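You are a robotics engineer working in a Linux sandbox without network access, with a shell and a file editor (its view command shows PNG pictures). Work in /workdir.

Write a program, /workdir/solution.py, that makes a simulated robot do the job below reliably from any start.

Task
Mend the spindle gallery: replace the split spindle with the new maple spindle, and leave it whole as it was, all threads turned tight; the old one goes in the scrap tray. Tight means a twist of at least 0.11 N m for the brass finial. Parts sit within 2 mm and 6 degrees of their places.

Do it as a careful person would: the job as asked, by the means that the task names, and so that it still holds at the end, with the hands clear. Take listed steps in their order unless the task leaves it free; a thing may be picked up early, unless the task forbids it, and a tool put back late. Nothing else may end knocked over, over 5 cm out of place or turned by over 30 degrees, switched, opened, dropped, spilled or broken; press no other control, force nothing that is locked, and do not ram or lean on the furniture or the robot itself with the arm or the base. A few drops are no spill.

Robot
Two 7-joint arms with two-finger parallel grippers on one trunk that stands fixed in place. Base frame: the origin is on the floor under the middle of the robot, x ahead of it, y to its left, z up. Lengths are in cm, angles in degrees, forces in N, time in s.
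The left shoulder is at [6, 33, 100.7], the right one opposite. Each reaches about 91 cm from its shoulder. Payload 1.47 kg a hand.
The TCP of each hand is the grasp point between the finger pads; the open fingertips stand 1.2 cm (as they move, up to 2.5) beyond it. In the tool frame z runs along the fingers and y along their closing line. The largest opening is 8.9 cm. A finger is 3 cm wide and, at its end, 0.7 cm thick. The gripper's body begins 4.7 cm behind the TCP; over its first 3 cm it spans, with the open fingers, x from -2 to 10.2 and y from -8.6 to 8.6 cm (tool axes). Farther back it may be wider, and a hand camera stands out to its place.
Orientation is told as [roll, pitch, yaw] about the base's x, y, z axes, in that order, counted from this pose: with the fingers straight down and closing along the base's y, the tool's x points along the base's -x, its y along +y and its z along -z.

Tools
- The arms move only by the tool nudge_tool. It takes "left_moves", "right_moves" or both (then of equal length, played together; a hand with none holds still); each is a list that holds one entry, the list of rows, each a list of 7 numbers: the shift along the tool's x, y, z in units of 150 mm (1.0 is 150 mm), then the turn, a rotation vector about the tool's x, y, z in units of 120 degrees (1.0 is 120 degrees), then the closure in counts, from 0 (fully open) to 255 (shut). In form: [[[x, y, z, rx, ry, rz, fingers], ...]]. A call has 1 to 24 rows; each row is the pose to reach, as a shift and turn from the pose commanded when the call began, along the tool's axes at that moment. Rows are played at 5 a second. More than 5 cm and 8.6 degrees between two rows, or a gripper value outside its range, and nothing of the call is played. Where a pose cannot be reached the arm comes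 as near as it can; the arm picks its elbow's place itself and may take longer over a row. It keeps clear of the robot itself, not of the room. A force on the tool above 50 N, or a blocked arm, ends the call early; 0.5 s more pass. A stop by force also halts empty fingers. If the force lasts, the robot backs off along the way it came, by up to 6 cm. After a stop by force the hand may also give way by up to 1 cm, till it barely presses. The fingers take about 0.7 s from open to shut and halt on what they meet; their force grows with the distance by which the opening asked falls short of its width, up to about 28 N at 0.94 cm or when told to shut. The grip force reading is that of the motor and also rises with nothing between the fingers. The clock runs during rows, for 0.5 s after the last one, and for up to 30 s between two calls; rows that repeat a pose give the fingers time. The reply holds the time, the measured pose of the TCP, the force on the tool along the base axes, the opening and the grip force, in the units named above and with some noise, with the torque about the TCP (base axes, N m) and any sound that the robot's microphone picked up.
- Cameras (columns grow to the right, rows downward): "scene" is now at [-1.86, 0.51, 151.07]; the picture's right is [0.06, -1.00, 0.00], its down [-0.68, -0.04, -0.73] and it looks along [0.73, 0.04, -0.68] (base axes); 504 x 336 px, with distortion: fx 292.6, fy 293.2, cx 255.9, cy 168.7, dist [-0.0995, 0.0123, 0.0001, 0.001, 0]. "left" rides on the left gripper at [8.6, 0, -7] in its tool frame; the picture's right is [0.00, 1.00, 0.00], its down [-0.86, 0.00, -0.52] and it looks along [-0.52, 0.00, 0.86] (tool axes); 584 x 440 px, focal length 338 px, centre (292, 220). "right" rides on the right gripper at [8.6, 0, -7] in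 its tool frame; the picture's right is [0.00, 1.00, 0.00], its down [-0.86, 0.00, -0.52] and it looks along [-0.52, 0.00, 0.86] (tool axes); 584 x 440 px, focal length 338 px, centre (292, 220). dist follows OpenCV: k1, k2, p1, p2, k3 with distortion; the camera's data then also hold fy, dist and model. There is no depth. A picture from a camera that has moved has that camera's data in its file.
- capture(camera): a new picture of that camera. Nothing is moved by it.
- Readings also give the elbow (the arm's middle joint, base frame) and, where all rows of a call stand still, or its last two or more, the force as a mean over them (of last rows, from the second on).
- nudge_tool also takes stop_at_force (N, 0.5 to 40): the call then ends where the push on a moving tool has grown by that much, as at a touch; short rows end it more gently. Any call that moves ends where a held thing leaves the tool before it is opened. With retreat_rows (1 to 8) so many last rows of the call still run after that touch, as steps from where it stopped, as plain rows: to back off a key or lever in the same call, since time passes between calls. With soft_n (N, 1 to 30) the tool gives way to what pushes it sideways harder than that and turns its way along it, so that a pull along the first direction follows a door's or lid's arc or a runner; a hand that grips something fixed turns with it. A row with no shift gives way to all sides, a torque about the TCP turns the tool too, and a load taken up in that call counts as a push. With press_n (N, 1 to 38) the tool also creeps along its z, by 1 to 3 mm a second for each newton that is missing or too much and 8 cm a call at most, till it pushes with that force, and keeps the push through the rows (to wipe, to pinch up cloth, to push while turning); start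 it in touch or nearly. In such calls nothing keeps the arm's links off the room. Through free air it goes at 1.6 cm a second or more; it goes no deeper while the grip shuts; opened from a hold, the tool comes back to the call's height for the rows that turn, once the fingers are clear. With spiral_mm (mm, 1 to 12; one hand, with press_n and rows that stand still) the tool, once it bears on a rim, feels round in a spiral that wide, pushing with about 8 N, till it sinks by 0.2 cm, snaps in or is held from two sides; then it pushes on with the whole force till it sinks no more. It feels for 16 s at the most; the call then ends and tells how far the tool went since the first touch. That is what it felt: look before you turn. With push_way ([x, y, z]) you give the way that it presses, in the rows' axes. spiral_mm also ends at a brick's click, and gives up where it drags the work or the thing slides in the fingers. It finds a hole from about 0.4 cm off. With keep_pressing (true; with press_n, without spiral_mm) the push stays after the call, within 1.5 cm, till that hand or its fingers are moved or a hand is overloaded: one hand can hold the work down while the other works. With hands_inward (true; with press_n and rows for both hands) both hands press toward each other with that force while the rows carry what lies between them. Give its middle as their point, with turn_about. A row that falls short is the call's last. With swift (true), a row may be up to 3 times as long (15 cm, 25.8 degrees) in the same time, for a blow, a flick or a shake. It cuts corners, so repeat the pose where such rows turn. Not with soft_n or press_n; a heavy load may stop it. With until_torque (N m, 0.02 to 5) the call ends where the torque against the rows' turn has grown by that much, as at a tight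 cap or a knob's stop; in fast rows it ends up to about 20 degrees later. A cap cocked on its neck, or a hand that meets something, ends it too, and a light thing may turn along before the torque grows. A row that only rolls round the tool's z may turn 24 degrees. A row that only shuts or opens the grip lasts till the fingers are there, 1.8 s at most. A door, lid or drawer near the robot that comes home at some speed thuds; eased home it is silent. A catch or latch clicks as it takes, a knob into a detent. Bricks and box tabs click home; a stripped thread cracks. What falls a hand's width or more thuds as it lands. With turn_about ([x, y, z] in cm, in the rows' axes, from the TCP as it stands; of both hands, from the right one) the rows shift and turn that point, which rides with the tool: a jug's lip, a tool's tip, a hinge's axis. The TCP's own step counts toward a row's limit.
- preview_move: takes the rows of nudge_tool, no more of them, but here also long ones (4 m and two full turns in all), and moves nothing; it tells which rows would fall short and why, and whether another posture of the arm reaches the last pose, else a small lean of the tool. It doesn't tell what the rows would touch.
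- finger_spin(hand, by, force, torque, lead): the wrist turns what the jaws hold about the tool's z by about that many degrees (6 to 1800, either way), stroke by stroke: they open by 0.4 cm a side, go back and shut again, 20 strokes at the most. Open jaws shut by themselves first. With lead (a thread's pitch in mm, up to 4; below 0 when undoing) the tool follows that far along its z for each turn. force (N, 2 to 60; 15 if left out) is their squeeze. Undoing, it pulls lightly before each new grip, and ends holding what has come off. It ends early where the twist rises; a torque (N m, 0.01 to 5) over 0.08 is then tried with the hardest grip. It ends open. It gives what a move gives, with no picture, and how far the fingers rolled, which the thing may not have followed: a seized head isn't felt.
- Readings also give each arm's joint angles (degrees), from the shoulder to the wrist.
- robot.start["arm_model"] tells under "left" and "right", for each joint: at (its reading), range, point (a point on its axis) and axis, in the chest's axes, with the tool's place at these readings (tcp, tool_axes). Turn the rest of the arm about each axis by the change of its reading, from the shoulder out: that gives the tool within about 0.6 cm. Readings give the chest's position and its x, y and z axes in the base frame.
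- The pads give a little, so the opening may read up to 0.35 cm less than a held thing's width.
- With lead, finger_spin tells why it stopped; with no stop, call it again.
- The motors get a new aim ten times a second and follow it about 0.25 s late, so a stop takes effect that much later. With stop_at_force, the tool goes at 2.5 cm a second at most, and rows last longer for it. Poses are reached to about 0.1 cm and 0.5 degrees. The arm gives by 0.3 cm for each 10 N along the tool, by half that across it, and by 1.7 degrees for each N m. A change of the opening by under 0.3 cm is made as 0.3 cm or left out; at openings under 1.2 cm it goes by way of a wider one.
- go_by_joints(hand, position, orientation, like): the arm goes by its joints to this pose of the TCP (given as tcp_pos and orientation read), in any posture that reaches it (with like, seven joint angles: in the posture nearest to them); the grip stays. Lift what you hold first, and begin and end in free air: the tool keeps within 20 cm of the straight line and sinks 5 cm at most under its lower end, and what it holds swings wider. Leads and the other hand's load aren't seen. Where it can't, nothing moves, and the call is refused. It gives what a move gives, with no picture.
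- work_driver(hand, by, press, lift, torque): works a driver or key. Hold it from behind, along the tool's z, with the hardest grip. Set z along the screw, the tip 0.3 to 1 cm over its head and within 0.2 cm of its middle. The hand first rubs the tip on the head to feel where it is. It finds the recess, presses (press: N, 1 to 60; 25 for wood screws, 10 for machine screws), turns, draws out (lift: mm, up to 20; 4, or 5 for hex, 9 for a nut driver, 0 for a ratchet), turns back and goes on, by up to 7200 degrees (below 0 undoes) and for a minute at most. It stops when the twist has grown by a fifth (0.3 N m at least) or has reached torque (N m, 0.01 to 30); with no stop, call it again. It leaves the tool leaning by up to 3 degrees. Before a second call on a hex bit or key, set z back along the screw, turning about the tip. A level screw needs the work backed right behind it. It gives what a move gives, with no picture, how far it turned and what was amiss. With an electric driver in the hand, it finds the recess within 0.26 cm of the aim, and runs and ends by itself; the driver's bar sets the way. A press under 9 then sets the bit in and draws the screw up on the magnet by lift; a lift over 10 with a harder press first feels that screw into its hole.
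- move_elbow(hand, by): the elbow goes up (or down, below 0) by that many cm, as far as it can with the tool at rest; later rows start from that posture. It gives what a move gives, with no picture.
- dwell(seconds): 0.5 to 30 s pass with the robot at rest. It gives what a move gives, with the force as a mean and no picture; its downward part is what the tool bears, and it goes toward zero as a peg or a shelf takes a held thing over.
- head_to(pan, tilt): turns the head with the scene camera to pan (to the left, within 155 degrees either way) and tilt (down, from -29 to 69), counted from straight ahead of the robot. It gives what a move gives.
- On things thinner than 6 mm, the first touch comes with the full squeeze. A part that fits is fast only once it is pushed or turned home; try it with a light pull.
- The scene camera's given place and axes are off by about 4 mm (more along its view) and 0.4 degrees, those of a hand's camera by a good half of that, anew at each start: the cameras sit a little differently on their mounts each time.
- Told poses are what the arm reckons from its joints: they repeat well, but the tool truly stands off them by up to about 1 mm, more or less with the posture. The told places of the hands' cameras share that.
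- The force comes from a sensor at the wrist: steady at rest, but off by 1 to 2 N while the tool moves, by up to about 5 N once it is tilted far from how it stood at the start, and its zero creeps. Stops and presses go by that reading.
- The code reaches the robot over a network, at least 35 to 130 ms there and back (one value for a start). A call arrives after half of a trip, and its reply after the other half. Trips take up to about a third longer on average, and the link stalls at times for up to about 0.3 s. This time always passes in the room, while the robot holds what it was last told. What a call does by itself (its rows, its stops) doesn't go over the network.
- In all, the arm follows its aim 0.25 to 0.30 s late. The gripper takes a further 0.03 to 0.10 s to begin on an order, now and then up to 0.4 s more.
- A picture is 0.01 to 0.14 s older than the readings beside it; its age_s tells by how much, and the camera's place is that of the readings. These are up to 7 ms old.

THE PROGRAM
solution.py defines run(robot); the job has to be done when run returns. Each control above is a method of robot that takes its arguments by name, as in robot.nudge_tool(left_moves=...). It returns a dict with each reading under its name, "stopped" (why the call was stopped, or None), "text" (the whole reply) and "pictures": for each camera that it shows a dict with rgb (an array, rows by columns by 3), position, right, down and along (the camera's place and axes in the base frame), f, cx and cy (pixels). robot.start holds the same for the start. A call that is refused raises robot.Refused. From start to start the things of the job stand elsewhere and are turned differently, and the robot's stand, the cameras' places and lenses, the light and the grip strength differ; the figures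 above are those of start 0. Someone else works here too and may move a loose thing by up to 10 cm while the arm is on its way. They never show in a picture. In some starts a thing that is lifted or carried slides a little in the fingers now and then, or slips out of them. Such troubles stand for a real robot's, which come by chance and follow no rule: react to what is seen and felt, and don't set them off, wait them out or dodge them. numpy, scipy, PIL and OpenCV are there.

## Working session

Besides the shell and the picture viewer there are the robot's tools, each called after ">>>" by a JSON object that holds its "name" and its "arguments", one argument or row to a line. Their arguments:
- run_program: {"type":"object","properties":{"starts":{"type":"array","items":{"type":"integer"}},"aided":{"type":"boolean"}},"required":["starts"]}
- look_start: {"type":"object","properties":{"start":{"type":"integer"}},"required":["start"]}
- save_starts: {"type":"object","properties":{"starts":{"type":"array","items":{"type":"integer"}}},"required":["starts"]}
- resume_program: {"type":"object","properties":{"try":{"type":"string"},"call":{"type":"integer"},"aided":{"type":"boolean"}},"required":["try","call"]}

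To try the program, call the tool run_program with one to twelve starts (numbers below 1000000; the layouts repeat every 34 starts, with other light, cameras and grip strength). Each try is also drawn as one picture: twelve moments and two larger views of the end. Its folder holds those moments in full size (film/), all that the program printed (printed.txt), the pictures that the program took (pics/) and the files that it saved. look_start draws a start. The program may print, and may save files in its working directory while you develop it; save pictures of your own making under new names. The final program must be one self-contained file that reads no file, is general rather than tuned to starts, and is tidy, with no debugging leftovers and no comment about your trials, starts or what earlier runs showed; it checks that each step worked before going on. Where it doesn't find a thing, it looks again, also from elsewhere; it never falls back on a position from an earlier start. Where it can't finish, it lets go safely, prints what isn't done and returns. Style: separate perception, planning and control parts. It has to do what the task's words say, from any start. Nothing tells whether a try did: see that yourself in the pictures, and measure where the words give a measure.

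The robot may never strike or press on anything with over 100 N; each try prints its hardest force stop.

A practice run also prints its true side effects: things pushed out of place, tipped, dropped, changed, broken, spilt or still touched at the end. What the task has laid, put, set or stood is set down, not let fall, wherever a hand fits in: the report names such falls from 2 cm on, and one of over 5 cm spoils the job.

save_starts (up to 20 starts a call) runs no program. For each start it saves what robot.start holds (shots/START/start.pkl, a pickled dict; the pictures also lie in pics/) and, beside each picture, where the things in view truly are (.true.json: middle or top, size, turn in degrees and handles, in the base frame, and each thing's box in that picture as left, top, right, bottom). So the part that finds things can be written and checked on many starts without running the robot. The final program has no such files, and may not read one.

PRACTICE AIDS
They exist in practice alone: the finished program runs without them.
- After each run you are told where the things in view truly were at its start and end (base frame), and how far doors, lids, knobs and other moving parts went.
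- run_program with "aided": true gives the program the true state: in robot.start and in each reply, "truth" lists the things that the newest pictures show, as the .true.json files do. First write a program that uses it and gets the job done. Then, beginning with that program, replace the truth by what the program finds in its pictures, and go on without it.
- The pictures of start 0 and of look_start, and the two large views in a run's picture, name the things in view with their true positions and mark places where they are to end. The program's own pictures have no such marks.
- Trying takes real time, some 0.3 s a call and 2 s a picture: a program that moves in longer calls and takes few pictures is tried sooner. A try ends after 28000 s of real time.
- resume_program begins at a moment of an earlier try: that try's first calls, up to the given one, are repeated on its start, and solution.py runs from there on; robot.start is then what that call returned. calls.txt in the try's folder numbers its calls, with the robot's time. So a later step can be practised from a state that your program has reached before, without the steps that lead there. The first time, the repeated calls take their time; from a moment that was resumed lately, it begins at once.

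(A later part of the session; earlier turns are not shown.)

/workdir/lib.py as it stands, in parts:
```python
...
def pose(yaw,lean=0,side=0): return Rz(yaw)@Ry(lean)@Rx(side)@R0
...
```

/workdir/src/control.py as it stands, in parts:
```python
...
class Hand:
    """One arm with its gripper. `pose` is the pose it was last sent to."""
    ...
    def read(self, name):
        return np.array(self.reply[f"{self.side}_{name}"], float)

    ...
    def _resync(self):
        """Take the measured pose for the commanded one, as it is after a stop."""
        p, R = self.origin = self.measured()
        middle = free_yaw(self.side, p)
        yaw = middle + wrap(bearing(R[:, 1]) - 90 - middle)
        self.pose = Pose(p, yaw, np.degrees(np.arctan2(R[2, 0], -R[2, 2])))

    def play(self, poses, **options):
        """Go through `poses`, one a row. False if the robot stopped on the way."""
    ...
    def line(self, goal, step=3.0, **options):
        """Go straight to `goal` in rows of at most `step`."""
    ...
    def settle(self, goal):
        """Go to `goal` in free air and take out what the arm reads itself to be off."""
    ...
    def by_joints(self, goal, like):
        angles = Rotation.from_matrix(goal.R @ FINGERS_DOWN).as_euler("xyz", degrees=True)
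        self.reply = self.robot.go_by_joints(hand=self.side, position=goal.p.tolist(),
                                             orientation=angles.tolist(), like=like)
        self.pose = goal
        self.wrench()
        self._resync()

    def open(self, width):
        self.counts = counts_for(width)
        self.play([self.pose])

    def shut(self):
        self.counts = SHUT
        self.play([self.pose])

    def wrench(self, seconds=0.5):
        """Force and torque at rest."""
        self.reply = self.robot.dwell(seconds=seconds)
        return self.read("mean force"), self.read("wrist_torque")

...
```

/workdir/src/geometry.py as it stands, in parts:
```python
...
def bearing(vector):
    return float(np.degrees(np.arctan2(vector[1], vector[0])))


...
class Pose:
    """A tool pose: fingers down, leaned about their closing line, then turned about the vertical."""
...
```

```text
right_joint angles: [5.9, -20.5, -19.5, 114.1, -6.6, 85.4, 6.7]
right_elbow: [0.61, -35.29, 129.9]
left joints allow a turn about the tool's z of: [140.0, -260.0]
chest position: [-0.0, 0.03, 100.71]
chest axes: [[1.0, 0.0001, 0.0], [-0.0001, 1.0, 0.0], [0.0, 0.0, 1.0]]
head pan, tilt: [0.3, 45.1]
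stopped in row 6 (left hand): the held thing left the tool; the commanded pose is now the measured one
TROUBLE move failed [53.    8.56 95.88]

start 9: the program ran to its end; ended at 866 s after 638 calls; force stops 0; side effects: rail finial2 is still touched; picture: runs/022_start9/film.png
truly, at the start (base frame, cm): maple spindle middle [70.0, 19.5, 86.1], turned -90.0 degrees; new maple spindle middle [67.0, 34.5, 85.1], turned -90.0 degrees; maple spindle middle [70.0, 11.0, 86.1], turned -90.0 degrees; maple spindle middle [70.0, 6.7, 86.1], turned -90.0 degrees; maple spindle middle [70.0, 2.5, 86.1], turned -90.0 degrees; gallery rail middle [70.0, 11.0, 90.3], turned -90.0 degrees; brass finial middle [70.0, 23.8, 92.7], turned -90.0 degrees; brass finial middle [70.0, -1.8, 92.7], turned -90.0 degrees; split spindle middle [70.0, 15.2, 86.1], turned -90.0 degrees; scrap tray top [67.0, -13.5, 80.4], turned -90.0 degrees
truly, at the end (base frame, cm): maple spindle middle [70.0, 19.4, 86.1], turned -90.0 degrees; new maple spindle middle [70.0, 15.1, 86.1], turned -91.0 degrees; maple spindle middle [69.9, 10.9, 86.1], turned -90.0 degrees; maple spindle middle [69.9, 6.6, 86.1], turned -90.0 degrees; maple spindle middle [69.9, 2.4, 86.1], turned -90.0 degrees; gallery rail middle [69.9, 10.8, 90.3], turned -90.0 degrees; brass finial middle [70.0, 23.7, 92.7], turned -113.0 degrees; brass finial middle [69.9, -2.1, 93.6], turned 37.0 degrees; split spindle middle [67.4, -13.8, 81.1], turned 81.0 degrees; scrap tray top [67.0, -13.5, 80.4], turned -90.0 degrees; scrap tray middle [67.0, -13.5, 81.2], turned -90.0 degrees; gallery base middle [70.0, 10.9, 86.2], turned -90.0 degrees; raw test board middle [83.5, 2.5, 80.7], turned -88.0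 degrees; lid middle [85.5, -15.5, 99.3], turned -110.0 degrees; honey dye bottle middle [85.5, -15.5, 89.9], turned -110.0 degrees; sanding block middle [83.5, 21.0, 81.5], turned -82.0 degrees
 seated new maple spindle t 549.4 in hand [-0.05  0.01  2.64] yaw -90.0 tilt 0 w 1.32 28.4
   {'name': 'new maple spindle', 'centre': [70.0, 15.2, 86.1], 'size': [1.3, 1.3, 8.8], 'yaw': -90.0, 'tilt': 0, 'foot_top_z': [81.7, 90.5]}
  rail [-12.    4.9  80.7] -90.0 0
   rail picked gallery rail t 578.1 in hand [-3.23 -0.06  1.21] yaw -90.0 tilt 0 w 2.6 27.7
   rail over studs gallery rail t 585.4 in hand [-3.17  0.05  1.18] yaw -90.0 tilt 0 w 2.6 28.5
  seated -0.099999999999838 [ 0.43 -0.56  3.03] [ 0.05  0.04 -0.03]
   rail seated gallery rail t 612.9 in hand [-3.19  0.05  1.15] yaw -90.0 tilt 0 w 2.6 27.8
  finial at [ 0.1 -0.1  0. ] 0
   finial picked brass finial t 635.6 in hand [-0.06  0.09  1.15] yaw -105.0 tilt 0 w 2.21 27.6
   finial over stud brass finial t 647.6 in hand [-0.02  0.01  1.17] yaw -83.0 tilt 0 w 2.21 28.1
  on stud 0.500000000000071 [-1.02  2.05  2.42]
   finial on stud brass finial t 660.9 in hand [-0.08 -0.03  1.25] yaw -83.0 tilt 0 w 2.21 27.9
  on 720 True 2.21 [-0.52  2.35  0.72] [ 0.06 -0.22  0.02] [-0.02  0.1   0.01]
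  on 1440 True 2.21 [-0.92  0.05  0.52] [ 0.03 -0.12  0.03] [-0.02  0.09 -0.04]
  on 2160 True 2.21 [-0.02  0.35  0.32] [ 0.03 -0.06 -0.04] [-0.02  0.06 -0.13]
  on 2400 False 2.21 [-0.72  0.15  0.32] [-0.03 -0.1  -0.07] [0. 0. 0.]
stopped in row 2 (left hand): the torque grew by the amount asked; the commanded pose is now the measured one 111.38022988249756
   tight 107 0.037 [-0.32 -0.16  0.16]
   tight 103 0.053 [-0.43 -0.01  0.41]
   tight 99 0.073 [-0.06  0.09  0.41]
   tight 95 0.097 [-0.14  0.09  0.29]
   tight 91 0.13 [0.39 0.03 0.21]
   tight 87 0.12 [ 1.42 -0.25  0.21]
   tight 83 0.103 [ 0.03 -1.21  0.08]
   tight 79 0.13 [1.02 1.89 0.46]
   tight 75 0.097 [0.68 0.08 0.49]
   tight 71 0.083 [-0.16 -0.21  0.06]
   tight 67 0.077 [-0.29 -0.73  0.02]
   tight 63 0.103 [0.66 1.13 0.14]
   tight 59 0.113 [-0.34 -0.89  0.1 ]
   tight 55 0.133 [1.07 1.14 0.35]
   tight 51 0.14 [ 1.3  -0.59 -0.04]
   {'name': 'brass finial', 'centre': [70.0, 23.7, 92.7], 'size': [2.3, 2.3, 3.5], 'yaw': -113.0, 'tilt': 0, 'foot_top_z': [91.0, 94.5]}
  finial at [ 0.  -0.1  0. ] 0
   finial picked brass finial t 840.7 in hand [-0.06 -0.01  1.45] yaw -146.0 tilt 0 w 2.29 27.7
   finial over stud brass finial t 854.6 in hand [-0.12  0.03  1.5 ] yaw 37.0 tilt 0 w 2.25 28.4
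  on stud 0.800000000000054 [0.19 0.36 2.86]
   finial on stud brass finial t 865.3 in hand [-0.07 -0.02  1.45] yaw 37.0 tilt 0 w 2.25 27.7
TROUBLE finial not in

start 10: the program ran to its end; ended at 404 s after 313 calls; force stops 0; side effects: rail spindle2 is still touched; picture: runs/022_start10/film.png
truly, at the start (base frame, cm): maple spindle middle [65.0, 4.5, 86.1], turned -90.0 degrees; new maple spindle middle [62.0, 19.5, 85.1], turned -90.0 degrees; maple spindle middle [65.0, -4.0, 86.1], turned -90.0 degrees; maple spindle middle [65.0, -8.3, 86.1], turned -90.0 degrees; maple spindle middle [65.0, -12.5, 86.1], turned -90.0 degrees; gallery rail middle [65.0, -4.0, 90.3], turned -90.0 degrees; brass finial middle [65.0, 8.8, 92.7], turned -90.0 degrees; brass finial middle [65.0, -16.8, 92.7], turned -90.0 degrees; split spindle middle [65.0, 0.2, 86.1], turned -90.0 degrees; scrap tray top [62.0, -28.5, 80.4], turned -90.0 degrees
truly, at the end (base frame, cm): maple spindle middle [65.0, 4.5, 86.1], turned -90.0 degrees; new maple spindle middle [65.0, 0.4, 86.7], turned -90.0 degrees; maple spindle middle [65.0, -4.0, 86.1], turned -90.0 degrees; maple spindle middle [65.0, -8.2, 86.1], turned -90.0 degrees; maple spindle middle [65.1, -12.5, 86.1], turned -90.0 degrees; gallery rail middle [53.1, 1.0, 80.7], turned -90.0 degrees; brass finial middle [53.0, 19.9, 81.7], turned 137.0 degrees; brass finial middle [53.0, -17.0, 81.7], turned 46.0 degrees; split spindle middle [62.0, -29.4, 81.0], turned 79.0 degrees; scrap tray top [62.0, -28.5, 80.4], turned -90.0 degrees; gallery base middle [65.0, -4.0, 86.2], turned -90.0 degrees; sanding block middle [78.5, 6.0, 81.5], turned -82.0 degrees; raw test board middle [78.5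, -12.5, 80.7], turned -88.0 degrees; foam brush middle [88.0, -0.8, 80.7], turned 82.0 degrees; scrap tray middle [62.0, -28.5, 81.2], turned -90.0 degrees; honey dye bottle middle [80.5, -30.5, 89.9], turned -110.0 degrees
 hand [-3.45  0.04  1.66] yaw -90.0 tilt 5 w 2.59 27.8
  down False 0.30000000000001137
  ## SLIDE 241 nudge_tool gallery base [-4.26  0.01  2.41] [-4.26  0.02  2.75] tilt 0 t 335.1
  ## SLIDE 242 nudge_tool gallery base [-4.26  0.02  2.75] [-4.23  0.    2.97] tilt 0 t 335.9
  ## SLIDE 244 nudge_tool gallery base [-4.23  0.    2.97] [-4.23  0.    3.4 ] tilt 0 t 337.5
  lift True
  ## SLIDE 246 nudge_tool gallery base [-4.23  0.    3.4 ] [-4.25 -0.01  4.46] tilt 0 t 339.0
   split lifted split spindle t 339.0 in hand [0.04 0.09 2.55] yaw -90.0 tilt 0 w 1.31 28.0
   split out split spindle t 340.9 in hand [0.04 0.02 2.6 ] yaw -90.0 tilt 0 w 1.31 28.2
   split carried split spindle t 346.1 in hand [ 0.06 -0.05  2.57] yaw -155.0 tilt 40 w 1.31 28.0
   split over tray split spindle t 348.4 in hand [0.04 0.02 2.59] yaw -141.0 tilt 62 w 1.31 28.0
  tray [0.  0.  0.8]
  ## SLIDE 256 nudge_tool scrap tray [-5.03 -0.11  4.55] [-2.24 -0.09  3.04] tilt 0 t 350.5
  ## SLIDE 258 nudge_tool scrap tray [-2.24 -0.09  3.04] [-1.99 -0.12  2.95] tilt 0 t 352.3
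  ## SLIDE 260 nudge_tool scrap tray [-1.99 -0.12  2.95] [-1.72 -0.1   2.81] tilt 0 t 353.9
  down False 0.049999999999968736
  ## MOVED 264 nudge_tool split spindle [ 62.6 -28.7  82.6] [ 62.  -29.4  81. ] 79.0 90 t 359.1 [([60.34, -28.31, 83.83], [60.34, -28.32, 83.73], 3.01), ([42.11, -45.1, 110.06], [42.11, -45.1, 110.06], 4.32)]
   {'name': 'split spindle', 'centre': [62.0, -29.4, 81.0], 'size': [1.3, 1.3, 8.8], 'yaw': 79.0, 'tilt': 90, 'foot_top_z': [80.1, 82.0]}
  spare [0. 0. 0.] 0
  lift True
   spare lifted new maple spindle t 386.9 in hand [ 0.05 -0.04  2.62] yaw -90.0 tilt 0 w 1.31 28.1
   spare carried new maple spindle t 390.2 in hand [-0.01  0.03  2.6 ] yaw -90.0 tilt 0 w 1.31 27.8
  ## SLIDE 295 nudge_tool gallery base [-4.22 -0.06  4.67] [-4.33 -0.12  3.8 ] tilt 0 t 392.7
  ## SLIDE 296 nudge_tool gallery base [-4.33 -0.12  3.8 ] [-4.19  0.02  3.88] tilt 0 t 393.5
   spare over socket new maple spindle t 394.3 in hand [0.11 0.05 2.56] yaw -90.0 tilt 1 w 1.31 27.9
  ## SLIDE 300 nudge_tool gallery base [-4.19  0.02  3.88] [-4.32  0.05  3.6 ] tilt 0 t 396.2
  ## SLIDE 303 nudge_tool gallery base [-4.32  0.05  3.6 ] [-4.3   0.04  3.3 ] tilt 0 t 398.6
  ## SLIDE 307 nudge_tool gallery base [-4.3   0.04  3.3 ] [-4.3   0.06  3.  ] tilt 0 t 401.8
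  seated 0.5000000000000568 [-0.08 -2.14  1.97]
   spare seated new maple spindle t 403.7 in hand [0.09 0.05 2.6 ] yaw -90.0 tilt 0 w 1.31 27.6
TROUBLE spindle not in

start 11: the program ran to its end; ended at 924 s after 691 calls; force stops 0; side effects: none; picture: runs/022_start11/film.png
truly, at the start (base frame, cm): maple spindle middle [55.0, 19.5, 86.1], turned -90.0 degrees; new maple spindle middle [52.0, 34.5, 85.1], turned -90.0 degrees; maple spindle middle [55.0, 11.0, 86.1], turned -90.0 degrees; maple spindle middle [55.0, 6.7, 86.1], turned -90.0 degrees; maple spindle middle [55.0, 2.5, 86.1], turned -90.0 degrees; gallery rail middle [55.0, 11.0, 90.3], turned -90.0 degrees; brass finial middle [55.0, 23.8, 92.7], turned -90.0 degrees; brass finial middle [55.0, -1.8, 92.7], turned -90.0 degrees; split spindle middle [55.0, 15.2, 86.1], turned -90.0 degrees; scrap tray top [52.0, -13.5, 80.4], turned -90.0 degrees; scrap tray middle [52.0, -13.5, 81.2], turned -90.0 degrees; lid middle [70.5, -15.5, 99.3], turned -110.0 degrees; gallery base middle [55.0, 11.0, 86.3], turned -90.0 degrees; honey dye bottle middle [70.5, -15.5, 89.9], turned -110.0 degrees; raw test board middle [68.5, 2.5, 80.7], turned -88.0 degrees
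truly, at the end (base frame, cm): maple spindle middle [55.1, 19.6, 86.1], turned -90.0 degrees; new maple spindle middle [55.1, 15.3, 86.1], turned -91.0 degrees; maple spindle middle [55.1, 11.1, 86.1], turned -90.0 degrees; maple spindle middle [55.0, 6.8, 86.1], turned -90.0 degrees; maple spindle middle [55.0, 2.6, 86.1], turned -90.0 degrees; gallery rail middle [55.1, 11.1, 90.3], turned -90.0 degrees; brass finial middle [55.1, 23.9, 92.7], turned -114.0 degrees; brass finial middle [55.0, -1.7, 92.7], turned 59.0 degrees; split spindle middle [52.7, -12.7, 81.0], turned -101.0 degrees; scrap tray top [52.0, -13.5, 80.4], turned -90.0 degrees; lid middle [70.5, -15.5, 99.3], turned -110.0 degrees; scrap tray middle [52.0, -13.5, 81.2], turned -90.0 degrees; dyed maple slat middle [71.0, 65.5, 82.8], turned -90.0 degrees
  0.54] [ 0.02 -0.01 -0.04] [0. 0. 0.]
stopped in row 2 (left hand): the torque grew by the amount asked; the commanded pose is now the measured one 112.73377449211205
   tight 109 0.047 [-0.19 -0.28  0.65]
   tight 105 0.023 [-0.16 -0.29  0.66]
   tight 101 0.023 [-0.1  -0.31  0.5 ]
   tight 97 0.083 [-0.19  0.54  0.39]
   tight 93 0.127 [0.05 0.12 0.5 ]
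   tight 89 0.113 [0.25 0.18 0.47]
   tight 85 0.137 [ 0.11 -0.21  0.34]
   tight 81 0.1 [0.39 1.24 0.52]
   tight 77 0.093 [-0.29 -1.58  0.42]
  ## SLIDE 509 dwell brass finial0 [0.07 0.02 1.18] [-0.16 -0.08  1.17] tilt 0 t 682.9
   tight 73 0.09 [0.21 1.46 0.32]
   tight 69 0.05 [ 0.46 -0.94  0.48]
   tight 65 0.087 [0.78 0.28 0.2 ]
   tight 61 0.093 [ 0.64 -1.51  0.39]
   tight 57 0.21 [ 0.62 -0.34  0.28]
   {'name': 'brass finial', 'centre': [54.9, 23.8, 92.7], 'size': [2.3, 2.3, 3.5], 'yaw': -114.0, 'tilt': 0, 'foot_top_z': [91.0, 94.5]}
  finial at [0.1 0.  0. ] 0
   finial picked brass finial t 735.6 in hand [-0.13  0.    1.05] yaw -93.0 tilt 0 w 2.28 27.7
   finial over stud brass finial t 746.9 in hand [-0.08  0.03  1.11] yaw 149.0 tilt 0 w 2.28 27.9
  on stud 0.7000000000000597 [-0.12 -0.37  3.31]
   finial on stud brass finial t 758.9 in hand [-0.09  0.05  1.14] yaw 149.0 tilt 0 w 2.28 28.0
  on 720 True 2.28 [ 0.08 -2.67  1.11] [-0.06  0.07 -0.01] [-0.01 -0.06 -0.  ]
  on 1440 True 2.24 [-0.02 -2.47  1.21] [-0.08  0.05  0.  ] [-0.03 -0.07 -0.  ]
  on 2160 True 2.24 [-0.12 -2.87  0.81] [-0.06 -0.03  0.01] [-0.03 -0.08 -0.03]
  on 2400 False 2.2 [ 0.28 -0.07  1.01] [-0.12  0.05 -0.1 ] [0. 0. 0.]
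stopped in row 5 (right hand): the torque grew by the amount asked; the commanded pose is now the measured one 62.71367811364553
   tight 104 0.033 [0.23 0.2  0.74]
   tight 100 0.04 [0.3  0.   0.72]
   tight 96 0.04 [-0.11 -0.28  0.8 ]
   tight 92 0.05 [0.52 0.11 1.16]
   tight 88 0.037 [ 0.49 -0.1   0.75]
   tight 84 0.03 [0.07 1.15 0.77]
   tight 80 0.093 [0.15 0.02 0.7 ]
   tight 76 0.1 [ 0.56 -0.4   0.8 ]
   tight 72 0.103 [0.15 0.73 0.91]
   tight 68 0.103 [-0.58 -0.32  1.  ]
   tight 64 0.127 [-0.59 -0.47  0.77]
   tight 60 0.11 [ 0.35 -1.01  0.69]
   tight 56 0.08 [0.18 0.95 0.7 ]
   tight 52 0.067 [-0.17 -2.73  0.74]
   tight 48 0.083 [0.81 1.98 0.92]
   {'name': 'brass finial', 'centre': [55.0, -1.7, 92.7], 'size': [2.3, 2.3, 3.5], 'yaw': 59.0, 'tilt': 0, 'foot_top_z': [91.0, 94.5]}
  off by [ 0.22 -0.16 -0.07] then [0.11 0.   0.01] [ 12.4 -20.7 -24.6 113.5  -8.6  85.8   7.6] 45.55876375391773

start 12: the program ran to its end; ended at 701 s after 578 calls; force stops 0; side effects: rail finial2 is still touched; picture: runs/022_start12/film.png
truly, at the start (base frame, cm): maple spindle middle [65.0, 9.5, 86.1], turned -90.0 degrees; new maple spindle middle [62.0, 24.5, 85.1], turned -90.0 degrees; maple spindle middle [65.0, 1.0, 86.1], turned -90.0 degrees; maple spindle middle [65.0, -3.3, 86.1], turned -90.0 degrees; maple spindle middle [65.0, -7.5, 86.1], turned -90.0 degrees; gallery rail middle [65.0, 1.0, 90.3], turned -90.0 degrees; brass finial middle [65.0, 13.8, 92.7], turned -90.0 degrees; brass finial middle [65.0, -11.8, 92.7], turned -90.0 degrees; split spindle middle [65.0, 5.2, 86.1], turned -90.0 degrees; scrap tray top [62.0, -23.5, 80.4], turned -90.0 degrees; end rail middle [60.5, 83.5, 87.4], turned 90.0 degrees;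 scrap tray middle [62.0, -23.5, 81.2], turned -90.0 degrees
truly, at the end (base frame, cm): maple spindle middle [65.1, 9.4, 86.1], turned -90.0 degrees; new maple spindle middle [65.0, 5.2, 86.1], turned -90.0 degrees; maple spindle middle [65.0, 0.9, 86.1], turned -90.0 degrees; maple spindle middle [65.0, -3.3, 86.1], turned -90.0 degrees; maple spindle middle [65.0, -7.6, 86.1], turned -90.0 degrees; gallery rail middle [65.0, 0.8, 90.3], turned -90.0 degrees; brass finial middle [65.1, 13.7, 92.7], turned 120.0 degrees; brass finial middle [65.1, -12.1, 93.6], turned -85.0 degrees; split spindle middle [62.7, -23.7, 81.1], turned 80.0 degrees; scrap tray top [62.0, -23.5, 80.4], turned -90.0 degrees; gallery base middle [65.0, 0.9, 86.2], turned -90.0 degrees; scrap tray middle [62.0, -23.5, 81.2], turned -90.0 degrees; raw test board middle [78.5, -7.5, 80.7], turned -88.0 degrees; lid middle [80.5, -25.5, 99.3], turned -110.0 degrees; honey dye bottle middle [80.5, -25.5, 89.9], turned -110.0 degrees; sanding block middle [78.5, 11.0, 81.5], turned -82.0 degrees
11.6 in hand [-0.    0.    2.59] yaw -90.0 tilt 0 w 1.32 28.0
   {'name': 'new maple spindle', 'centre': [65.0, 5.2, 86.1], 'size': [1.3, 1.3, 8.8], 'yaw': -90.0, 'tilt': 0, 'foot_top_z': [81.7, 90.5]}
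  rail [-11.9   5.   80.7] -90.0 0
   rail picked gallery rail t 434.8 in hand [-3.28 -0.08  1.11] yaw -90.0 tilt 0 w 2.6 27.6
   rail over studs gallery rail t 439.4 in hand [-3.26 -0.03  1.04] yaw -90.0 tilt 0 w 2.6 27.9
  seated -0.1999999999998323 [ 0.05 -0.35  3.3 ] [-0.14  0.    0.06]
   rail seated gallery rail t 464.6 in hand [-3.19  0.02  1.1 ] yaw -90.0 tilt 0 w 2.6 27.6
  finial at [0.  0.1 0. ] 0
   finial picked brass finial t 487.4 in hand [0.03 0.04 1.13] yaw 137.0 tilt 0 w 2.21 27.9
   finial over stud brass finial t 500.9 in hand [0.02 0.02 1.08] yaw 149.0 tilt 0 w 2.21 28.1
  on stud 0.3000000000000824 [-1.08  2.91  2.61]
   finial on stud brass finial t 515.7 in hand [0.   0.03 1.2 ] yaw 149.0 tilt 0 w 2.21 27.6
  on 720 True 2.21 [0.32 2.11 2.81] [-0.01  0.09 -0.02] [0.13 0.15 0.1 ]
  on 1440 True 2.21 [0.32 2.61 0.81] [-0.07  0.03 -0.01] [0.06 0.09 0.  ]
  on 2160 True 2.21 [-0.08  2.31  0.71] [-0.02  0.01  0.02] [0.07 0.1  0.04]
  on 2400 False 2.21 [-0.58  0.91  0.61] [-0.09  0.08  0.05] [0. 0. 0.]
stopped in row 2 (left hand): the torque grew by the amount asked; the commanded pose is now the measured one 114.82594284263763
   tight 111 0.027 [-0.27 -0.25  0.77]
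   tight 107 0.013 [-0.16 -0.02  0.89]
   tight 103 0.033 [-0.26  0.02  0.74]
   tight 99 0.067 [0.17 0.41 0.94]
   tight 95 0.1 [0.5  0.25 0.79]
   tight 91 0.12 [-0.3  -0.13  0.83]
   tight 87 0.1 [0.26 0.65 0.87]
   tight 83 0.11 [-0.79 -0.77  0.91]
   tight 79 0.077 [0.26 0.52 0.87]
   tight 75 0.08 [-0.02 -0.03  0.77]
   tight 71 0.067 [0.25 0.61 0.86]
   tight 67 0.05 [-1.34 -0.71  0.79]
   tight 63 0.093 [-1.52  1.42  0.78]
   tight 59 0.16 [-0.23  0.01  0.8 ]
   {'name': 'brass finial', 'centre': [65.1, 13.7, 92.7], 'size': [2.3, 2.3, 3.5], 'yaw': 120.0, 'tilt': 0, 'foot_top_z': [91.0, 94.5]}
  finial at [ 0.  -0.1  0. ] 0
   finial picked brass finial t 679.4 in hand [ 0.1  -0.07  1.16] yaw 44.0 tilt 0 w 2.21 27.8
  ## SLIDE 560 nudge_tool brass finial1 [-0.    0.01  1.14] [-0.06 -0.05  1.5 ] tilt 0 t 689.2
   finial over stud brass finial t 692.3 in hand [-0.01 -0.06  1.45] yaw -85.0 tilt 0 w 2.21 27.5
  on stud 1.0000000000000426 [-0.28  0.01  3.13]
   finial on stud brass finial t 700.6 in hand [-0.12 -0.03  1.52] yaw -85.0 tilt 0 w 2.21 28.0
TROUBLE finial not in
```

```bash
cd /workdir; grep -h "MOVED" runs/022_*/printed.txt | grep -v "split spindle" | cut -c1-200; grep -H "SLIDE" runs/022_*/printed.txt | grep -v "gallery base\|scrap tray" | cut -c6-150; sed -n '455,475p' runs/022_start11/calls.txt | tr '\n' ';'
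```

```text
  ## MOVED 210 nudge_tool gallery rail [64.8  5.9 93.5] [54.6  7.  80.7] -86.0 180 t 304.1 [([64.85, 3.54, 95.88], [55.32, 7.7, 95.73], 0.0), ([41.84, -44.89, 110.08], [41.85, -44.89, 110.09], 4.28)]
022_start0/printed.txt:  ## SLIDE 254 nudge_tool gallery rail [-3.2   0.05  1.1 ] [-3.35 -0.03  1.33] tilt 2 t 429.6
022_start1/printed.txt:  ## SLIDE 166 nudge_tool brass finial0 [-0.01  0.04  1.21] [-0.05  0.06  1.57] tilt 1 t 278.0
022_start10/printed.txt:  ## SLIDE 207 nudge_tool gallery rail [-3.25  0.04  1.13] [-3.45  0.    1.66] tilt 6 t 300.9
022_start11/printed.txt:  ## SLIDE 138 nudge_tool brass finial0 [-0.07  0.09  1.2 ] [0.14 0.01 1.16] tilt 0 t 223.5
022_start11/printed.txt:  ## SLIDE 509 dwell brass finial0 [0.07 0.02 1.18] [-0.16 -0.08  1.17] tilt 0 t 682.9
022_start12/printed.txt:  ## SLIDE 560 nudge_tool brass finial1 [-0.    0.01  1.14] [-0.06 -0.05  1.5 ] tilt 0 t 689.2
022_start3/printed.txt:  ## SLIDE 121 nudge_tool brass finial0 [-0.07  0.12  1.26] [0.19 0.06 1.22] tilt 0 t 177.6
022_start3/printed.txt:  ## SLIDE 129 nudge_tool brass finial0 [-0.08  0.1   1.14] [0.15 0.04 1.19] tilt 0 t 194.0
022_start3/printed.txt:  ## SLIDE 133 nudge_tool brass finial0 [-0.1   0.08  1.27] [0.15 0.07 1.21] tilt 0 t 202.0
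022_start3/printed.txt:  ## SLIDE 137 nudge_tool brass finial0 [-0.04  0.06  1.18] [0.16 0.02 1.11] tilt 0 t 209.9
022_start3/printed.txt:  ## SLIDE 145 nudge_tool brass finial0 [-0.09  0.06  1.19] [0.13 0.03 1.14] tilt 0 t 227.3
022_start3/printed.txt:  ## SLIDE 156 dwell brass finial0 [-0.08  0.09  1.19] [0.14 0.04 1.19] tilt 0 t 247.3
022_start3/printed.txt:  ## SLIDE 167 nudge_tool brass finial0 [-0.13  0.11  1.24] [0.1  0.1  1.19] tilt 0 t 261.2
022_start3/printed.txt:  ## SLIDE 172 nudge_tool brass finial0 [0.1  0.1  1.19] [-0.   -0.14  1.17] tilt 0 t 265.6
022_start3/printed.txt:  ## SLIDE 182 nudge_tool brass finial0 [-0.   -0.14  1.17] [0.1  0.06 1.16] tilt 0 t 276.8
022_start3/printed.txt:  ## SLIDE 264 dwell split spindle [-0.1   0.01  2.61] [-0.25 -0.15  2.64] tilt 62 t 362.9
022_start3/printed.txt:  ## SLIDE 413 nudge_tool brass finial0 [0.05 0.05 1.17] [-0.06 -0.18  1.19] tilt 0 t 510.8
022_start3/printed.txt:  ## SLIDE 416 nudge_tool brass finial0 [-0.06 -0.18  1.19] [0.03 0.1  1.21] tilt 0 t 514.4
022_start4/printed.txt:  ## SLIDE 73 nudge_tool brass finial1 [-0.08  0.06  1.13] [0.14 0.08 1.11] tilt 0 t 117.3
022_start4/printed.txt:  ## SLIDE 75 nudge_tool brass finial1 [0.14 0.08 1.11] [-0.   -0.1   1.12] tilt 0 t 119.3
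022_start4/printed.txt:  ## SLIDE 78 nudge_tool brass finial1 [-0.   -0.1   1.12] [-0.11  0.12  1.2 ] tilt 0 t 124.4
022_start5/printed.txt:  ## SLIDE 211 nudge_tool brass finial0 [ 0.01 -0.01  1.18] [-0.1   0.03  1.47] tilt 0 t 381.7
022_start5/printed.txt:  ## SLIDE 420 nudge_tool gallery rail [-3.15  0.01  1.1 ] [-3.09 -0.02  0.85] tilt 4 t 597.8
022_start6/printed.txt:  ## SLIDE 284 nudge_tool new maple spindle [-0.04 -0.02  2.62] [0.02 0.01 3.76] tilt 0 t 402.1
022_start8/printed.txt:  ## SLIDE 153 nudge_tool brass finial0 [0.04 0.08 1.11] [-0.06 -0.13  1.07] tilt 0 t 248.3
022_start8/printed.txt:  ## SLIDE 161 nudge_tool brass finial0 [-0.06 -0.13  1.07] [-0.08  0.08  1.14] tilt 0 t 255.0
022_start8/printed.txt:  ## SLIDE 164 nudge_tool brass finial0 [-0.08  0.08  1.14] [-0.09 -0.08  1.37] tilt 0 t 259.9
455 613.9 s nudge_tool;456 618.6 s nudge_tool;457 620.5 s nudge_tool;458 623.6 s nudge_tool;459 624.6 s nudge_tool;460 627.7 s nudge_tool;461 629.2 s nudge_tool;462 632.5 s nudge_tool;463 633.5 s nudge_tool;464 634.5 s nudge_tool;465 636.0 s nudge_tool;466 636.9 s nudge_tool;467 638.0 s dwell;468 639.1 s dwell;469 640.2 s dwell;470 641.4 s dwell;471 642.4 s nudge_tool;472 643.3 s nudge_tool;473 644.4 s dwell;474 645.6 s dwell;475 646.7 s dwell;
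```

```bash
cd /workdir/src && cat > exp.py <<'E'
SHOULDER = {"left": np.array([6.0, 33.0, 100.7]), "right": np.array([6.0, -33.0, 100.7])}
def free_yaw(side,p): return 180+bearing(np.array(p)-SHOULDER[side])
def run(robot):
    np.set_printoptions(precision=2,suppress=True)
    h=Hand(robot,'left'); h.counts=255; c=h.pose.p.copy()
    robot.capture(camera='left')
    out=open('out.txt','w')
    def P(*a): print(*a,file=out); out.flush()
    def fy(): return [t['yaw'] for t in h.reply['truth'] if t['name']=='brass finial' and t['centre'][2]>90 and abs(t['centre'][1]-c[1])<3]
    def gy(): return [t['yaw'] for t in h.reply['truth'] if t['name']=='gallery base']
    def T(n):
        v=np.array([h.wrench()[1][2] for _ in range(n)]); return v.mean(),v.std()
    h.open(3.7); T0,sd=T(20); P('zero',T0,sd,fy())
    y=h.pose.yaw
    h.shut()
    for k in range(24):
        y-=3; h.play([Pose(c,y)]); t,sd=T(8); P(round(y),'T %.3f sd %.3f'%(t-T0,sd),fy(),h.width,h.read('gripper_force'),h.read('mean force'))
    h.open(3.7); P('open',T(10),fy())
    h.line(Pose(c,y+70)); y+=70
    r=robot.finger_spin(hand='left',by=60,force=28,torque=0.16,lead=1); h.reply=r; P([l for l in r['text'].split('\n') if not l.startswith(('left_','right_','chest','head'))],fy(),h.read('orientation'))
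    h._resync(); h.counts=150; h.settle(Pose(c,y-90)); y-=90; T0,sd=T(10); h.shut()
    for k in range(14):
        y+=3; h.play([Pose(c,y)]); t,sd=T(8); P(round(y),'T %.3f sd %.3f'%(t-T0,sd),fy(),h.width,h.read('gripper_force'))
E
cat geometry.py control.py exp.py > ../solution.py
```

```text
(no output)
```

>>> {"name": "resume_program", "arguments": {
  "try": "022_start11",
  "call": 464,
  "aided": true
}}

```text
start 11: the program ran to its end; ended at 1078 s after 391 calls; force stops 0; side effects: rail finial1 is still touched; picture: runs/023_start11/film.png
truly, at the start (base frame, cm): maple spindle middle [55.0, 19.5, 86.1], turned -90.0 degrees; new maple spindle middle [52.0, 34.5, 85.1], turned -90.0 degrees; maple spindle middle [55.0, 11.0, 86.1], turned -90.0 degrees; maple spindle middle [55.0, 6.7, 86.1], turned -90.0 degrees; maple spindle middle [55.0, 2.5, 86.1], turned -90.0 degrees; gallery rail middle [55.0, 11.0, 90.3], turned -90.0 degrees; brass finial middle [55.0, 23.8, 92.7], turned -90.0 degrees; brass finial middle [55.0, -1.8, 92.7], turned -90.0 degrees; split spindle middle [55.0, 15.2, 86.1], turned -90.0 degrees; scrap tray top [52.0, -13.5, 80.4], turned -90.0 degrees; scrap tray middle [52.0, -13.5, 81.2], turned -90.0 degrees; lid middle [70.5, -15.5, 99.3], turned -110.0 degrees; gallery base middle [55.0, 11.0, 86.3], turned -90.0 degrees; honey dye bottle middle [70.5, -15.5, 89.9], turned -110.0 degrees; raw test board middle [68.5, 2.5, 80.7], turned -88.0 degrees
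truly, at the end (base frame, cm): maple spindle middle [55.0, 19.6, 86.1], turned -90.0 degrees; new maple spindle middle [55.0, 15.4, 86.1], turned -90.0 degrees; maple spindle middle [55.0, 11.1, 86.1], turned -90.0 degrees; maple spindle middle [55.0, 6.9, 86.1], turned -90.0 degrees; maple spindle middle [55.0, 2.6, 86.1], turned -89.0 degrees; gallery rail middle [55.0, 11.1, 90.3], turned -90.0 degrees; brass finial middle [54.9, 23.9, 92.7], turned -111.0 degrees; brass finial middle [43.1, -2.0, 81.7], turned -93.0 degrees; split spindle middle [52.7, -12.7, 81.0], turned -101.0 degrees; scrap tray top [52.0, -13.5, 80.4], turned -90.0 degrees; gallery base middle [55.0, 11.1, 86.3], turned -90.0 degrees; sanding block middle [68.5, 21.0, 81.5], turned -82.0 degrees; foam brush middle [78.0, 14.2, 80.7], turned 82.0 degrees; raw test board middle [68.5, 2.5, 80.7], turned -88.0 degrees; scrap tray middle [52.0, -13.5, 81.2], turned -90.0 degrees; lid middle [70.5, -15.5, 99.3], turned -110.0 degrees
```

```bash
cd /workdir; cat runs/023*/out.txt
```

```text
zero 0.002 0.004 [-93.0]
279 T 0.030 sd 0.008 [-96.0] 2.2 28.3 [-0.05 -0.38 -0.01]
276 T 0.029 sd 0.020 [-99.0] 2.2 27.8 [-0.13 -0.6   0.12]
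273 T 0.034 sd 0.034 [-102.0] 2.2 27.7 [-0.17 -0.61  0.13]
270 T 0.051 sd 0.045 [-104.0] 2.2 27.6 [-0.12 -0.45 -0.07]
267 T 0.069 sd 0.062 [-107.0] 2.2 28.0 [-0.13 -0.08  0.21]
264 T 0.083 sd 0.049 [-109.0] 2.2 27.5 [0.15 0.01 0.26]
261 T 0.083 sd 0.061 [-110.0] 2.24 28.2 [0.03 0.06 0.25]
258 T 0.131 sd 0.048 [-112.0] 2.24 27.6 [0.1  0.19 0.22]
255 T 0.099 sd 0.040 [-113.0] 2.24 27.7 [ 0.04 -0.66  0.29]
252 T 0.083 sd 0.046 [-113.0] 2.28 27.9 [0.59 0.79 0.55]
249 T 0.073 sd 0.059 [-114.0] 2.28 27.9 [ 0.44 -0.59  0.28]
246 T 0.079 sd 0.073 [-114.0] 2.28 28.5 [0.52 0.33 0.42]
243 T 0.042 sd 0.031 [-114.0] 2.28 27.8 [-0.21 -0.41  0.56]
240 T 0.043 sd 0.061 [-114.0] 2.28 28.1 [ 0.33 -0.43  0.54]
237 T 0.020 sd 0.041 [-114.0] 2.24 28.1 [0.46 0.   0.65]
234 T 0.011 sd 0.035 [-114.0] 2.24 28.1 [-0.04 -0.34  0.72]
231 T 0.050 sd 0.044 [-114.0] 2.2 27.9 [ 0.25 -0.37  0.53]
228 T 0.093 sd 0.031 [-115.0] 2.2 28.0 [0.22 0.19 0.64]
225 T 0.119 sd 0.068 [-115.0] 2.24 28.2 [-0.23 -0.25  0.53]
222 T 0.120 sd 0.040 [-116.0] 2.24 28.0 [-0.06 -0.56  0.56]
219 T 0.107 sd 0.047 [-116.0] 2.28 28.2 [ 0.26 -0.04  0.63]
216 T 0.094 sd 0.037 [-116.0] 2.28 27.8 [ 0.37 -0.49  0.71]
213 T 0.018 sd 0.028 [-116.0] 2.28 27.8 [ 0.08 -0.25  0.58]
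210 T 0.042 sd 0.034 [-116.0] 2.28 27.8 [0.78 0.1  0.51]
open (np.float64(0.0), np.float64(0.0)) [-116.0]
['time_s: 923.1', 'fingers rolled: 1.0', 'strokes: 2', 'stopped: the twist at the wrist rose to the torque asked for'] [-117.0] [  0.   -0.1 -79.5]
193 T 0.031 sd 0.063 [-116.0] 2.24 27.9
196 T 0.027 sd 0.022 [-116.0] 2.2 27.8
199 T -0.018 sd 0.045 [-116.0] 2.2 28.0
202 T -0.062 sd 0.047 [-115.0] 2.24 28.0
205 T -0.099 sd 0.063 [-114.0] 2.24 27.5
208 T -0.059 sd 0.039 [-113.0] 2.24 28.5
211 T -0.054 sd 0.044 [-113.0] 2.28 27.3
214 T -0.057 sd 0.054 [-112.0] 2.28 28.0
217 T -0.034 sd 0.057 [-112.0] 2.28 27.8
220 T -0.024 sd 0.027 [-112.0] 2.28 28.0
223 T 0.006 sd 0.035 [-111.0] 2.28 28.5
226 T 0.057 sd 0.064 [-111.0] 2.24 28.1
229 T 0.076 sd 0.035 [-111.0] 2.24 28.5
232 T -0.009 sd 0.057 [-111.0] 2.2 28.2
```

```bash
cd /workdir/src && cat > exp.py <<'E'
SHOULDER = {"left": np.array([6.0, 33.0, 100.7]), "right": np.array([6.0, -33.0, 100.7])}
def free_yaw(side,p): return 180+bearing(np.array(p)-SHOULDER[side])
def run(robot):
    np.set_printoptions(precision=2,suppress=True)
    h=Hand(robot,'left')
    h.by_joints(Pose([42,45,110],198),[-18.0,15,0,100,0,65,0])
    G=[t['centre'] for t in robot.capture(camera='scene')['truth'] if t['name']=='gallery rail'][0]
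    c=np.array([G[0],G[1]+12.8,93.9])
    h.line(Pose(c+[0,0,4],180)); robot.capture(camera='left'); h.open(3.7); h.settle(Pose(c,180))
    out=open('out.txt','w')
    def P(*a): print(*a,file=out); out.flush()
    def fy(): return [t['yaw'] for t in h.reply['truth'] if t['name']=='brass finial' and t['centre'][2]>90 and abs(t['centre'][1]-c[1])<3][0]
    def T(n):
        v=np.array([h.wrench()[1][2] for _ in range(n)]); return v.mean(),v.std()
    y=180; T0,sd=T(4); h.shut()
    def step(d,n,m=6):
        nonlocal y
        s=[]
        for k in range(n):
            y+=d; h.play([Pose(c,y)]); t,sd=T(m); s.append('%d:%.0f/%.0f'%(fy(),(t-T0)*1000,sd*1000))
        P(' '.join(s))
    step(3,12); step(-3,22)
    def stroke(d,n):
        nonlocal y
        h.open(3.7); h.line(Pose(c,240)); y=240; h.shut(); h.play([Pose(c,y+d*k) for k in range(1,n+1)]); y+=d*n; P('stroke',d,n,fy(),h.reply['stopped'])
    for d,n in ((-4,24),(-4,24),(-1.5,48),(-10,12),(-10,12),(-20,6),(-20,6),(-4,24)): stroke(d,n)
    h.open(3.7); h.line(Pose(c,200))
    r=robot.finger_spin(hand='left',by=200,force=40,torque=0.3,lead=1); h.reply=r; P([l for l in r['text'].split('\n') if not l.startswith(('left_','right_','chest','head'))],fy())
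    h._resync(); h.counts=150; h.settle(Pose(c,120)); y=120; T0,sd=T(4); h.shut(); step(4,25,3)
E
cat geometry.py control.py exp.py > ../solution.py
```

```text
(no output)
```

>>> {"name": "run_program", "arguments": {
  "starts": [2,6],
  "aided": true
}}

```text
start 2: the program ran to its end; ended at 480 s after 394 calls; force stops 0; side effects: rail finial1 is still touched; picture: runs/024_start2/film.png
truly, at the start (base frame, cm): maple spindle middle [55.0, 19.5, 86.1], turned -90.0 degrees; new maple spindle middle [52.0, 34.5, 85.1], turned -90.0 degrees; maple spindle middle [55.0, 11.0, 86.1], turned -90.0 degrees; maple spindle middle [55.0, 6.7, 86.1], turned -90.0 degrees; maple spindle middle [55.0, 2.5, 86.1], turned -90.0 degrees; gallery rail middle [55.0, 11.0, 90.3], turned -90.0 degrees; brass finial middle [55.0, 23.8, 92.7], turned -90.0 degrees; brass finial middle [55.0, -1.8, 92.7], turned -90.0 degrees; split spindle middle [55.0, 15.2, 86.1], turned -90.0 degrees; scrap tray top [52.0, -13.5, 80.4], turned -90.0 degrees; gallery base middle [55.0, 11.0, 86.3], turned -90.0 degrees; lid middle [70.5, -15.5, 99.3], turned -110.0 degrees; scrap tray middle [52.0, -13.5, 81.2], turned -90.0 degrees
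truly, at the end (base frame, cm): maple spindle middle [55.0, 19.5, 86.1], turned -90.0 degrees; new maple spindle middle [52.0, 34.5, 85.1], turned -90.0 degrees; maple spindle middle [55.0, 11.0, 86.1], turned -90.0 degrees; maple spindle middle [55.0, 6.7, 86.1], turned -90.0 degrees; maple spindle middle [55.1, 2.5, 86.1], turned -90.0 degrees; gallery rail middle [55.0, 11.0, 90.3], turned -90.0 degrees; brass finial middle [54.9, 23.8, 92.8], turned -69.0 degrees; brass finial middle [55.1, -1.8, 92.7], turned -90.0 degrees; split spindle middle [55.0, 15.2, 86.1], turned -90.0 degrees; scrap tray top [52.0, -13.5, 80.4], turned -90.0 degrees; gallery base middle [55.0, 11.0, 86.3], turned -90.0 degrees; sanding block middle [68.5, 21.0, 81.5], turned -82.0 degrees; foam brush middle [78.0, 14.2, 80.7], turned 82.0 degrees; raw test board middle [68.5, 2.5, 80.7], turned -88.0 degrees; lid middle [70.5, -15.5, 99.3], turned -110.0 degrees; scrap tray middle [52.0, -13.5, 81.2], turned -90.0 degrees

start 6: the program ran to its end; ended at 505 s after 393 calls; force stops 0; side effects: rail finial1 is still touched; picture: runs/024_start6/film.png
truly, at the start (base frame, cm): maple spindle middle [60.0, 14.5, 86.1], turned -90.0 degrees; new maple spindle middle [57.0, 29.5, 85.1], turned -90.0 degrees; maple spindle middle [60.0, 6.0, 86.1], turned -90.0 degrees; maple spindle middle [60.0, 1.8, 86.1], turned -90.0 degrees; maple spindle middle [60.0, -2.5, 86.1], turned -90.0 degrees; gallery rail middle [60.0, 6.0, 90.3], turned -90.0 degrees; brass finial middle [60.0, 18.8, 92.7], turned -90.0 degrees; brass finial middle [60.0, -6.8, 92.7], turned -90.0 degrees; split spindle middle [60.0, 10.3, 86.1], turned -90.0 degrees; scrap tray top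 [57.0, -18.5, 80.4], turned -90.0 degrees; scrap tray middle [57.0, -18.5, 81.2], turned -90.0 degrees; gallery base middle [60.0, 6.0, 86.3], turned -90.0 degrees; end rail middle [55.5, 88.5, 87.4], turned 90.0 degrees; end rail middle [61.3, 88.5, 87.4], turned -90.0 degrees; honey dye bottle middle [75.5, -20.5, 89.9], turned -110.0 degrees
truly, at the end (base frame, cm): maple spindle middle [60.0, 14.5, 86.1], turned -90.0 degrees; new maple spindle middle [57.0, 29.5, 85.1], turned -90.0 degrees; maple spindle middle [60.0, 5.9, 86.1], turned -90.0 degrees; maple spindle middle [60.0, 1.7, 86.1], turned -90.0 degrees; maple spindle middle [60.1, -2.6, 86.1], turned -90.0 degrees; gallery rail middle [60.0, 5.9, 90.3], turned -90.0 degrees; brass finial middle [59.9, 18.7, 92.8], turned -69.0 degrees; brass finial middle [60.1, -6.9, 92.7], turned -90.0 degrees; split spindle middle [60.0, 10.2, 86.1], turned -90.0 degrees; scrap tray top [57.0, -18.5, 80.4], turned -90.0 degrees; gallery base middle [60.0, 5.9, 86.3], turned -90.0 degrees; sanding block middle [73.5, 16.0, 81.5], turned -82.0 degrees; foam brush middle [83.0, 9.2, 80.7], turned 82.0 degrees; raw test board middle [73.5, -2.5, 80.7], turned -88.0 degrees; scrap tray middle [57.0, -18.5, 81.2], turned -90.0 degrees; honey dye bottle middle [75.5, -20.5, 89.9], turned -110.0 degrees
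```

```bash
cd /workdir; cat runs/024*/out.txt
```

```text
-87:8/4 -84:-13/5 -81:-12/7 -78:-15/5 -75:-8/4 -72:-5/5 -69:-12/4 -66:-8/4 -63:-10/6 -60:-3/5 -57:-10/0 -54:0/0
-57:8/4 -60:12/4 -63:15/5 -66:10/6 -69:15/5 -72:13/5 -75:18/4 -78:15/5 -81:23/5 -84:17/7 -87:22/4 -90:15/5 -93:25/10 -96:28/7 -99:30/8 -102:30/10 -105:32/16 -107:32/18 -107:43/21 -107:37/31 -107:27/16 -107:7/31
stroke -4 24 -116.0 None
stroke -4 24 -117.0 None
stroke -1.5 48 -118.0 None
stroke -10 12 -119.0 None
stroke -10 12 -119.0 None
stroke -20 6 -120.0 None
stroke -20 6 -120.0 None
stroke -4 24 -121.0 None
['time_s: 371.5', 'fingers rolled: 200.0', 'strokes: 3'] -122.0
-121:-42/33 -121:-18/5 -121:-35/36 -121:-62/41 -120:-135/59 -119:-12/52 -119:5/36 -119:-25/62 -118:-15/22 -118:-28/66 -118:8/54 -118:-38/91 -117:-102/90 -114:-82/45 -110:-58/9 -106:-62/24 -102:-35/8 -98:-35/8 -93:-32/5 -89:-28/9 -85:-25/8 -81:-28/5 -77:-22/5 -73:-12/5 -69:-22/5
-87:-13/7 -84:-10/6 -81:-10/0 -78:-12/4 -75:10/0 -72:-8/4 -69:0/6 -66:-2/4 -63:-8/4 -60:2/4 -57:0/0 -54:-8/4
-57:-3/5 -60:3/5 -63:-10/6 -66:7/5 -69:0/0 -72:2/7 -75:-2/7 -78:15/5 -81:7/5 -84:10/0 -87:20/8 -90:15/5 -93:23/9 -96:28/7 -99:25/8 -102:30/8 -105:32/22 -108:43/35 -110:37/23 -110:30/32 -110:78/51 -111:17/44
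stroke -4 24 -119.0 None
stroke -4 24 -120.0 None
stroke -1.5 48 -122.0 None
stroke -10 12 -122.0 None
stroke -10 12 -123.0 None
stroke -20 6 -123.0 None
stroke -20 6 -123.0 None
stroke -4 24 -124.0 None
['time_s: 386.8', 'fingers rolled: 1.0', 'strokes: 2', 'stopped: the twist at the wrist rose to the torque asked for'] -124.0
-124:-27/34 -124:-20/29 -123:-67/66 -123:-90/102 -122:-93/33 -121:-87/90 -121:-20/33 -121:-57/90 -121:17/12 -120:40/79 -120:-80/78 -120:-163/31 -118:-43/33 -114:-97/69 -110:-70/22 -106:-43/49 -102:-13/5 -97:-13/17 -93:-17/5 -90:-10/8 -85:-3/9 -81:7/9 -77:-10/8 -73:0/8 -69:-13/5
```

```bash
cd /workdir && python3 - <<'E'
import pickle,cv2,numpy as np
L=pickle.load(open('runs/022_start11/log.pkl','rb'))
print([(i,e['tag']) for i,e in enumerate(L)])
def crop(f,x,y,w,h,s):
    im=cv2.imread(f)[y:y+h,x:x+w]; return cv2.resize(im,None,fx=s,fy=s,interpolation=cv2.INTER_CUBIC)
a=crop('runs/013_start2/pics/326_left.png',260,200,80,235,4)
b=crop('runs/017_start8/pics/080_left.png',400,0,184,235,4)
c=crop('runs/017_start8/pics/080_left.png',225,160,100,235,4)
cv2.imwrite('pics/a.png',np.hstack([a,b,c]))
E
```

```text
[(0, 'scene'), (1, 'overview'), (2, 'survey'), (3, 'survey'), (4, 'survey'), (5, 'hover finial'), (6, 'finial free'), (7, 'finial lifted'), (8, 'finial over park'), (9, 'finial parked'), (10, 'overview'), (11, 'survey'), (12, 'survey'), (13, 'survey'), (14, 'hover finial'), (15, 'finial free'), (16, 'finial lifted'), (17, 'finial over park'), (18, 'finial parked'), (19, 'hover rail'), (20, 'rail lifted'), (21, 'rail over park'), (22, 'rail parked'), (23, 'spindles'), (24, 'hover split'), (25, 'split lifted'), (26, 'split out'), (27, 'split carried'), (28, 'split over tray'), (29, 'in tray'), (30, 'spare'), (31, 'hover spare'), (32, 'spare lifted'),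 (33, 'spare carried'), (34, 'spare over socket'), (35, 'spare seated'), (36, 'spare in'), (37, 'studs'), (38, 'find rail'), (39, 'near rail'), (40, 'at rail'), (41, 'rail picked'), (42, 'rail over studs'), (43, 'rail seated'), (44, 'rail on'), (45, 'stud'), (46, 'find finial'), (47, 'near finial'), (48, 'at finial'), (49, 'finial picked'), (50, 'finial over stud'), (51, 'finial on stud'), (52, 'finial on'), (53, 'stud'), (54, 'find finial'), (55, 'near finial'), (56, 'at finial'), (57, 'finial picked'), (58, 'finial over stud'), (59, 'finial on stud'), (60, 'finial on'), (61, 'end')]
```

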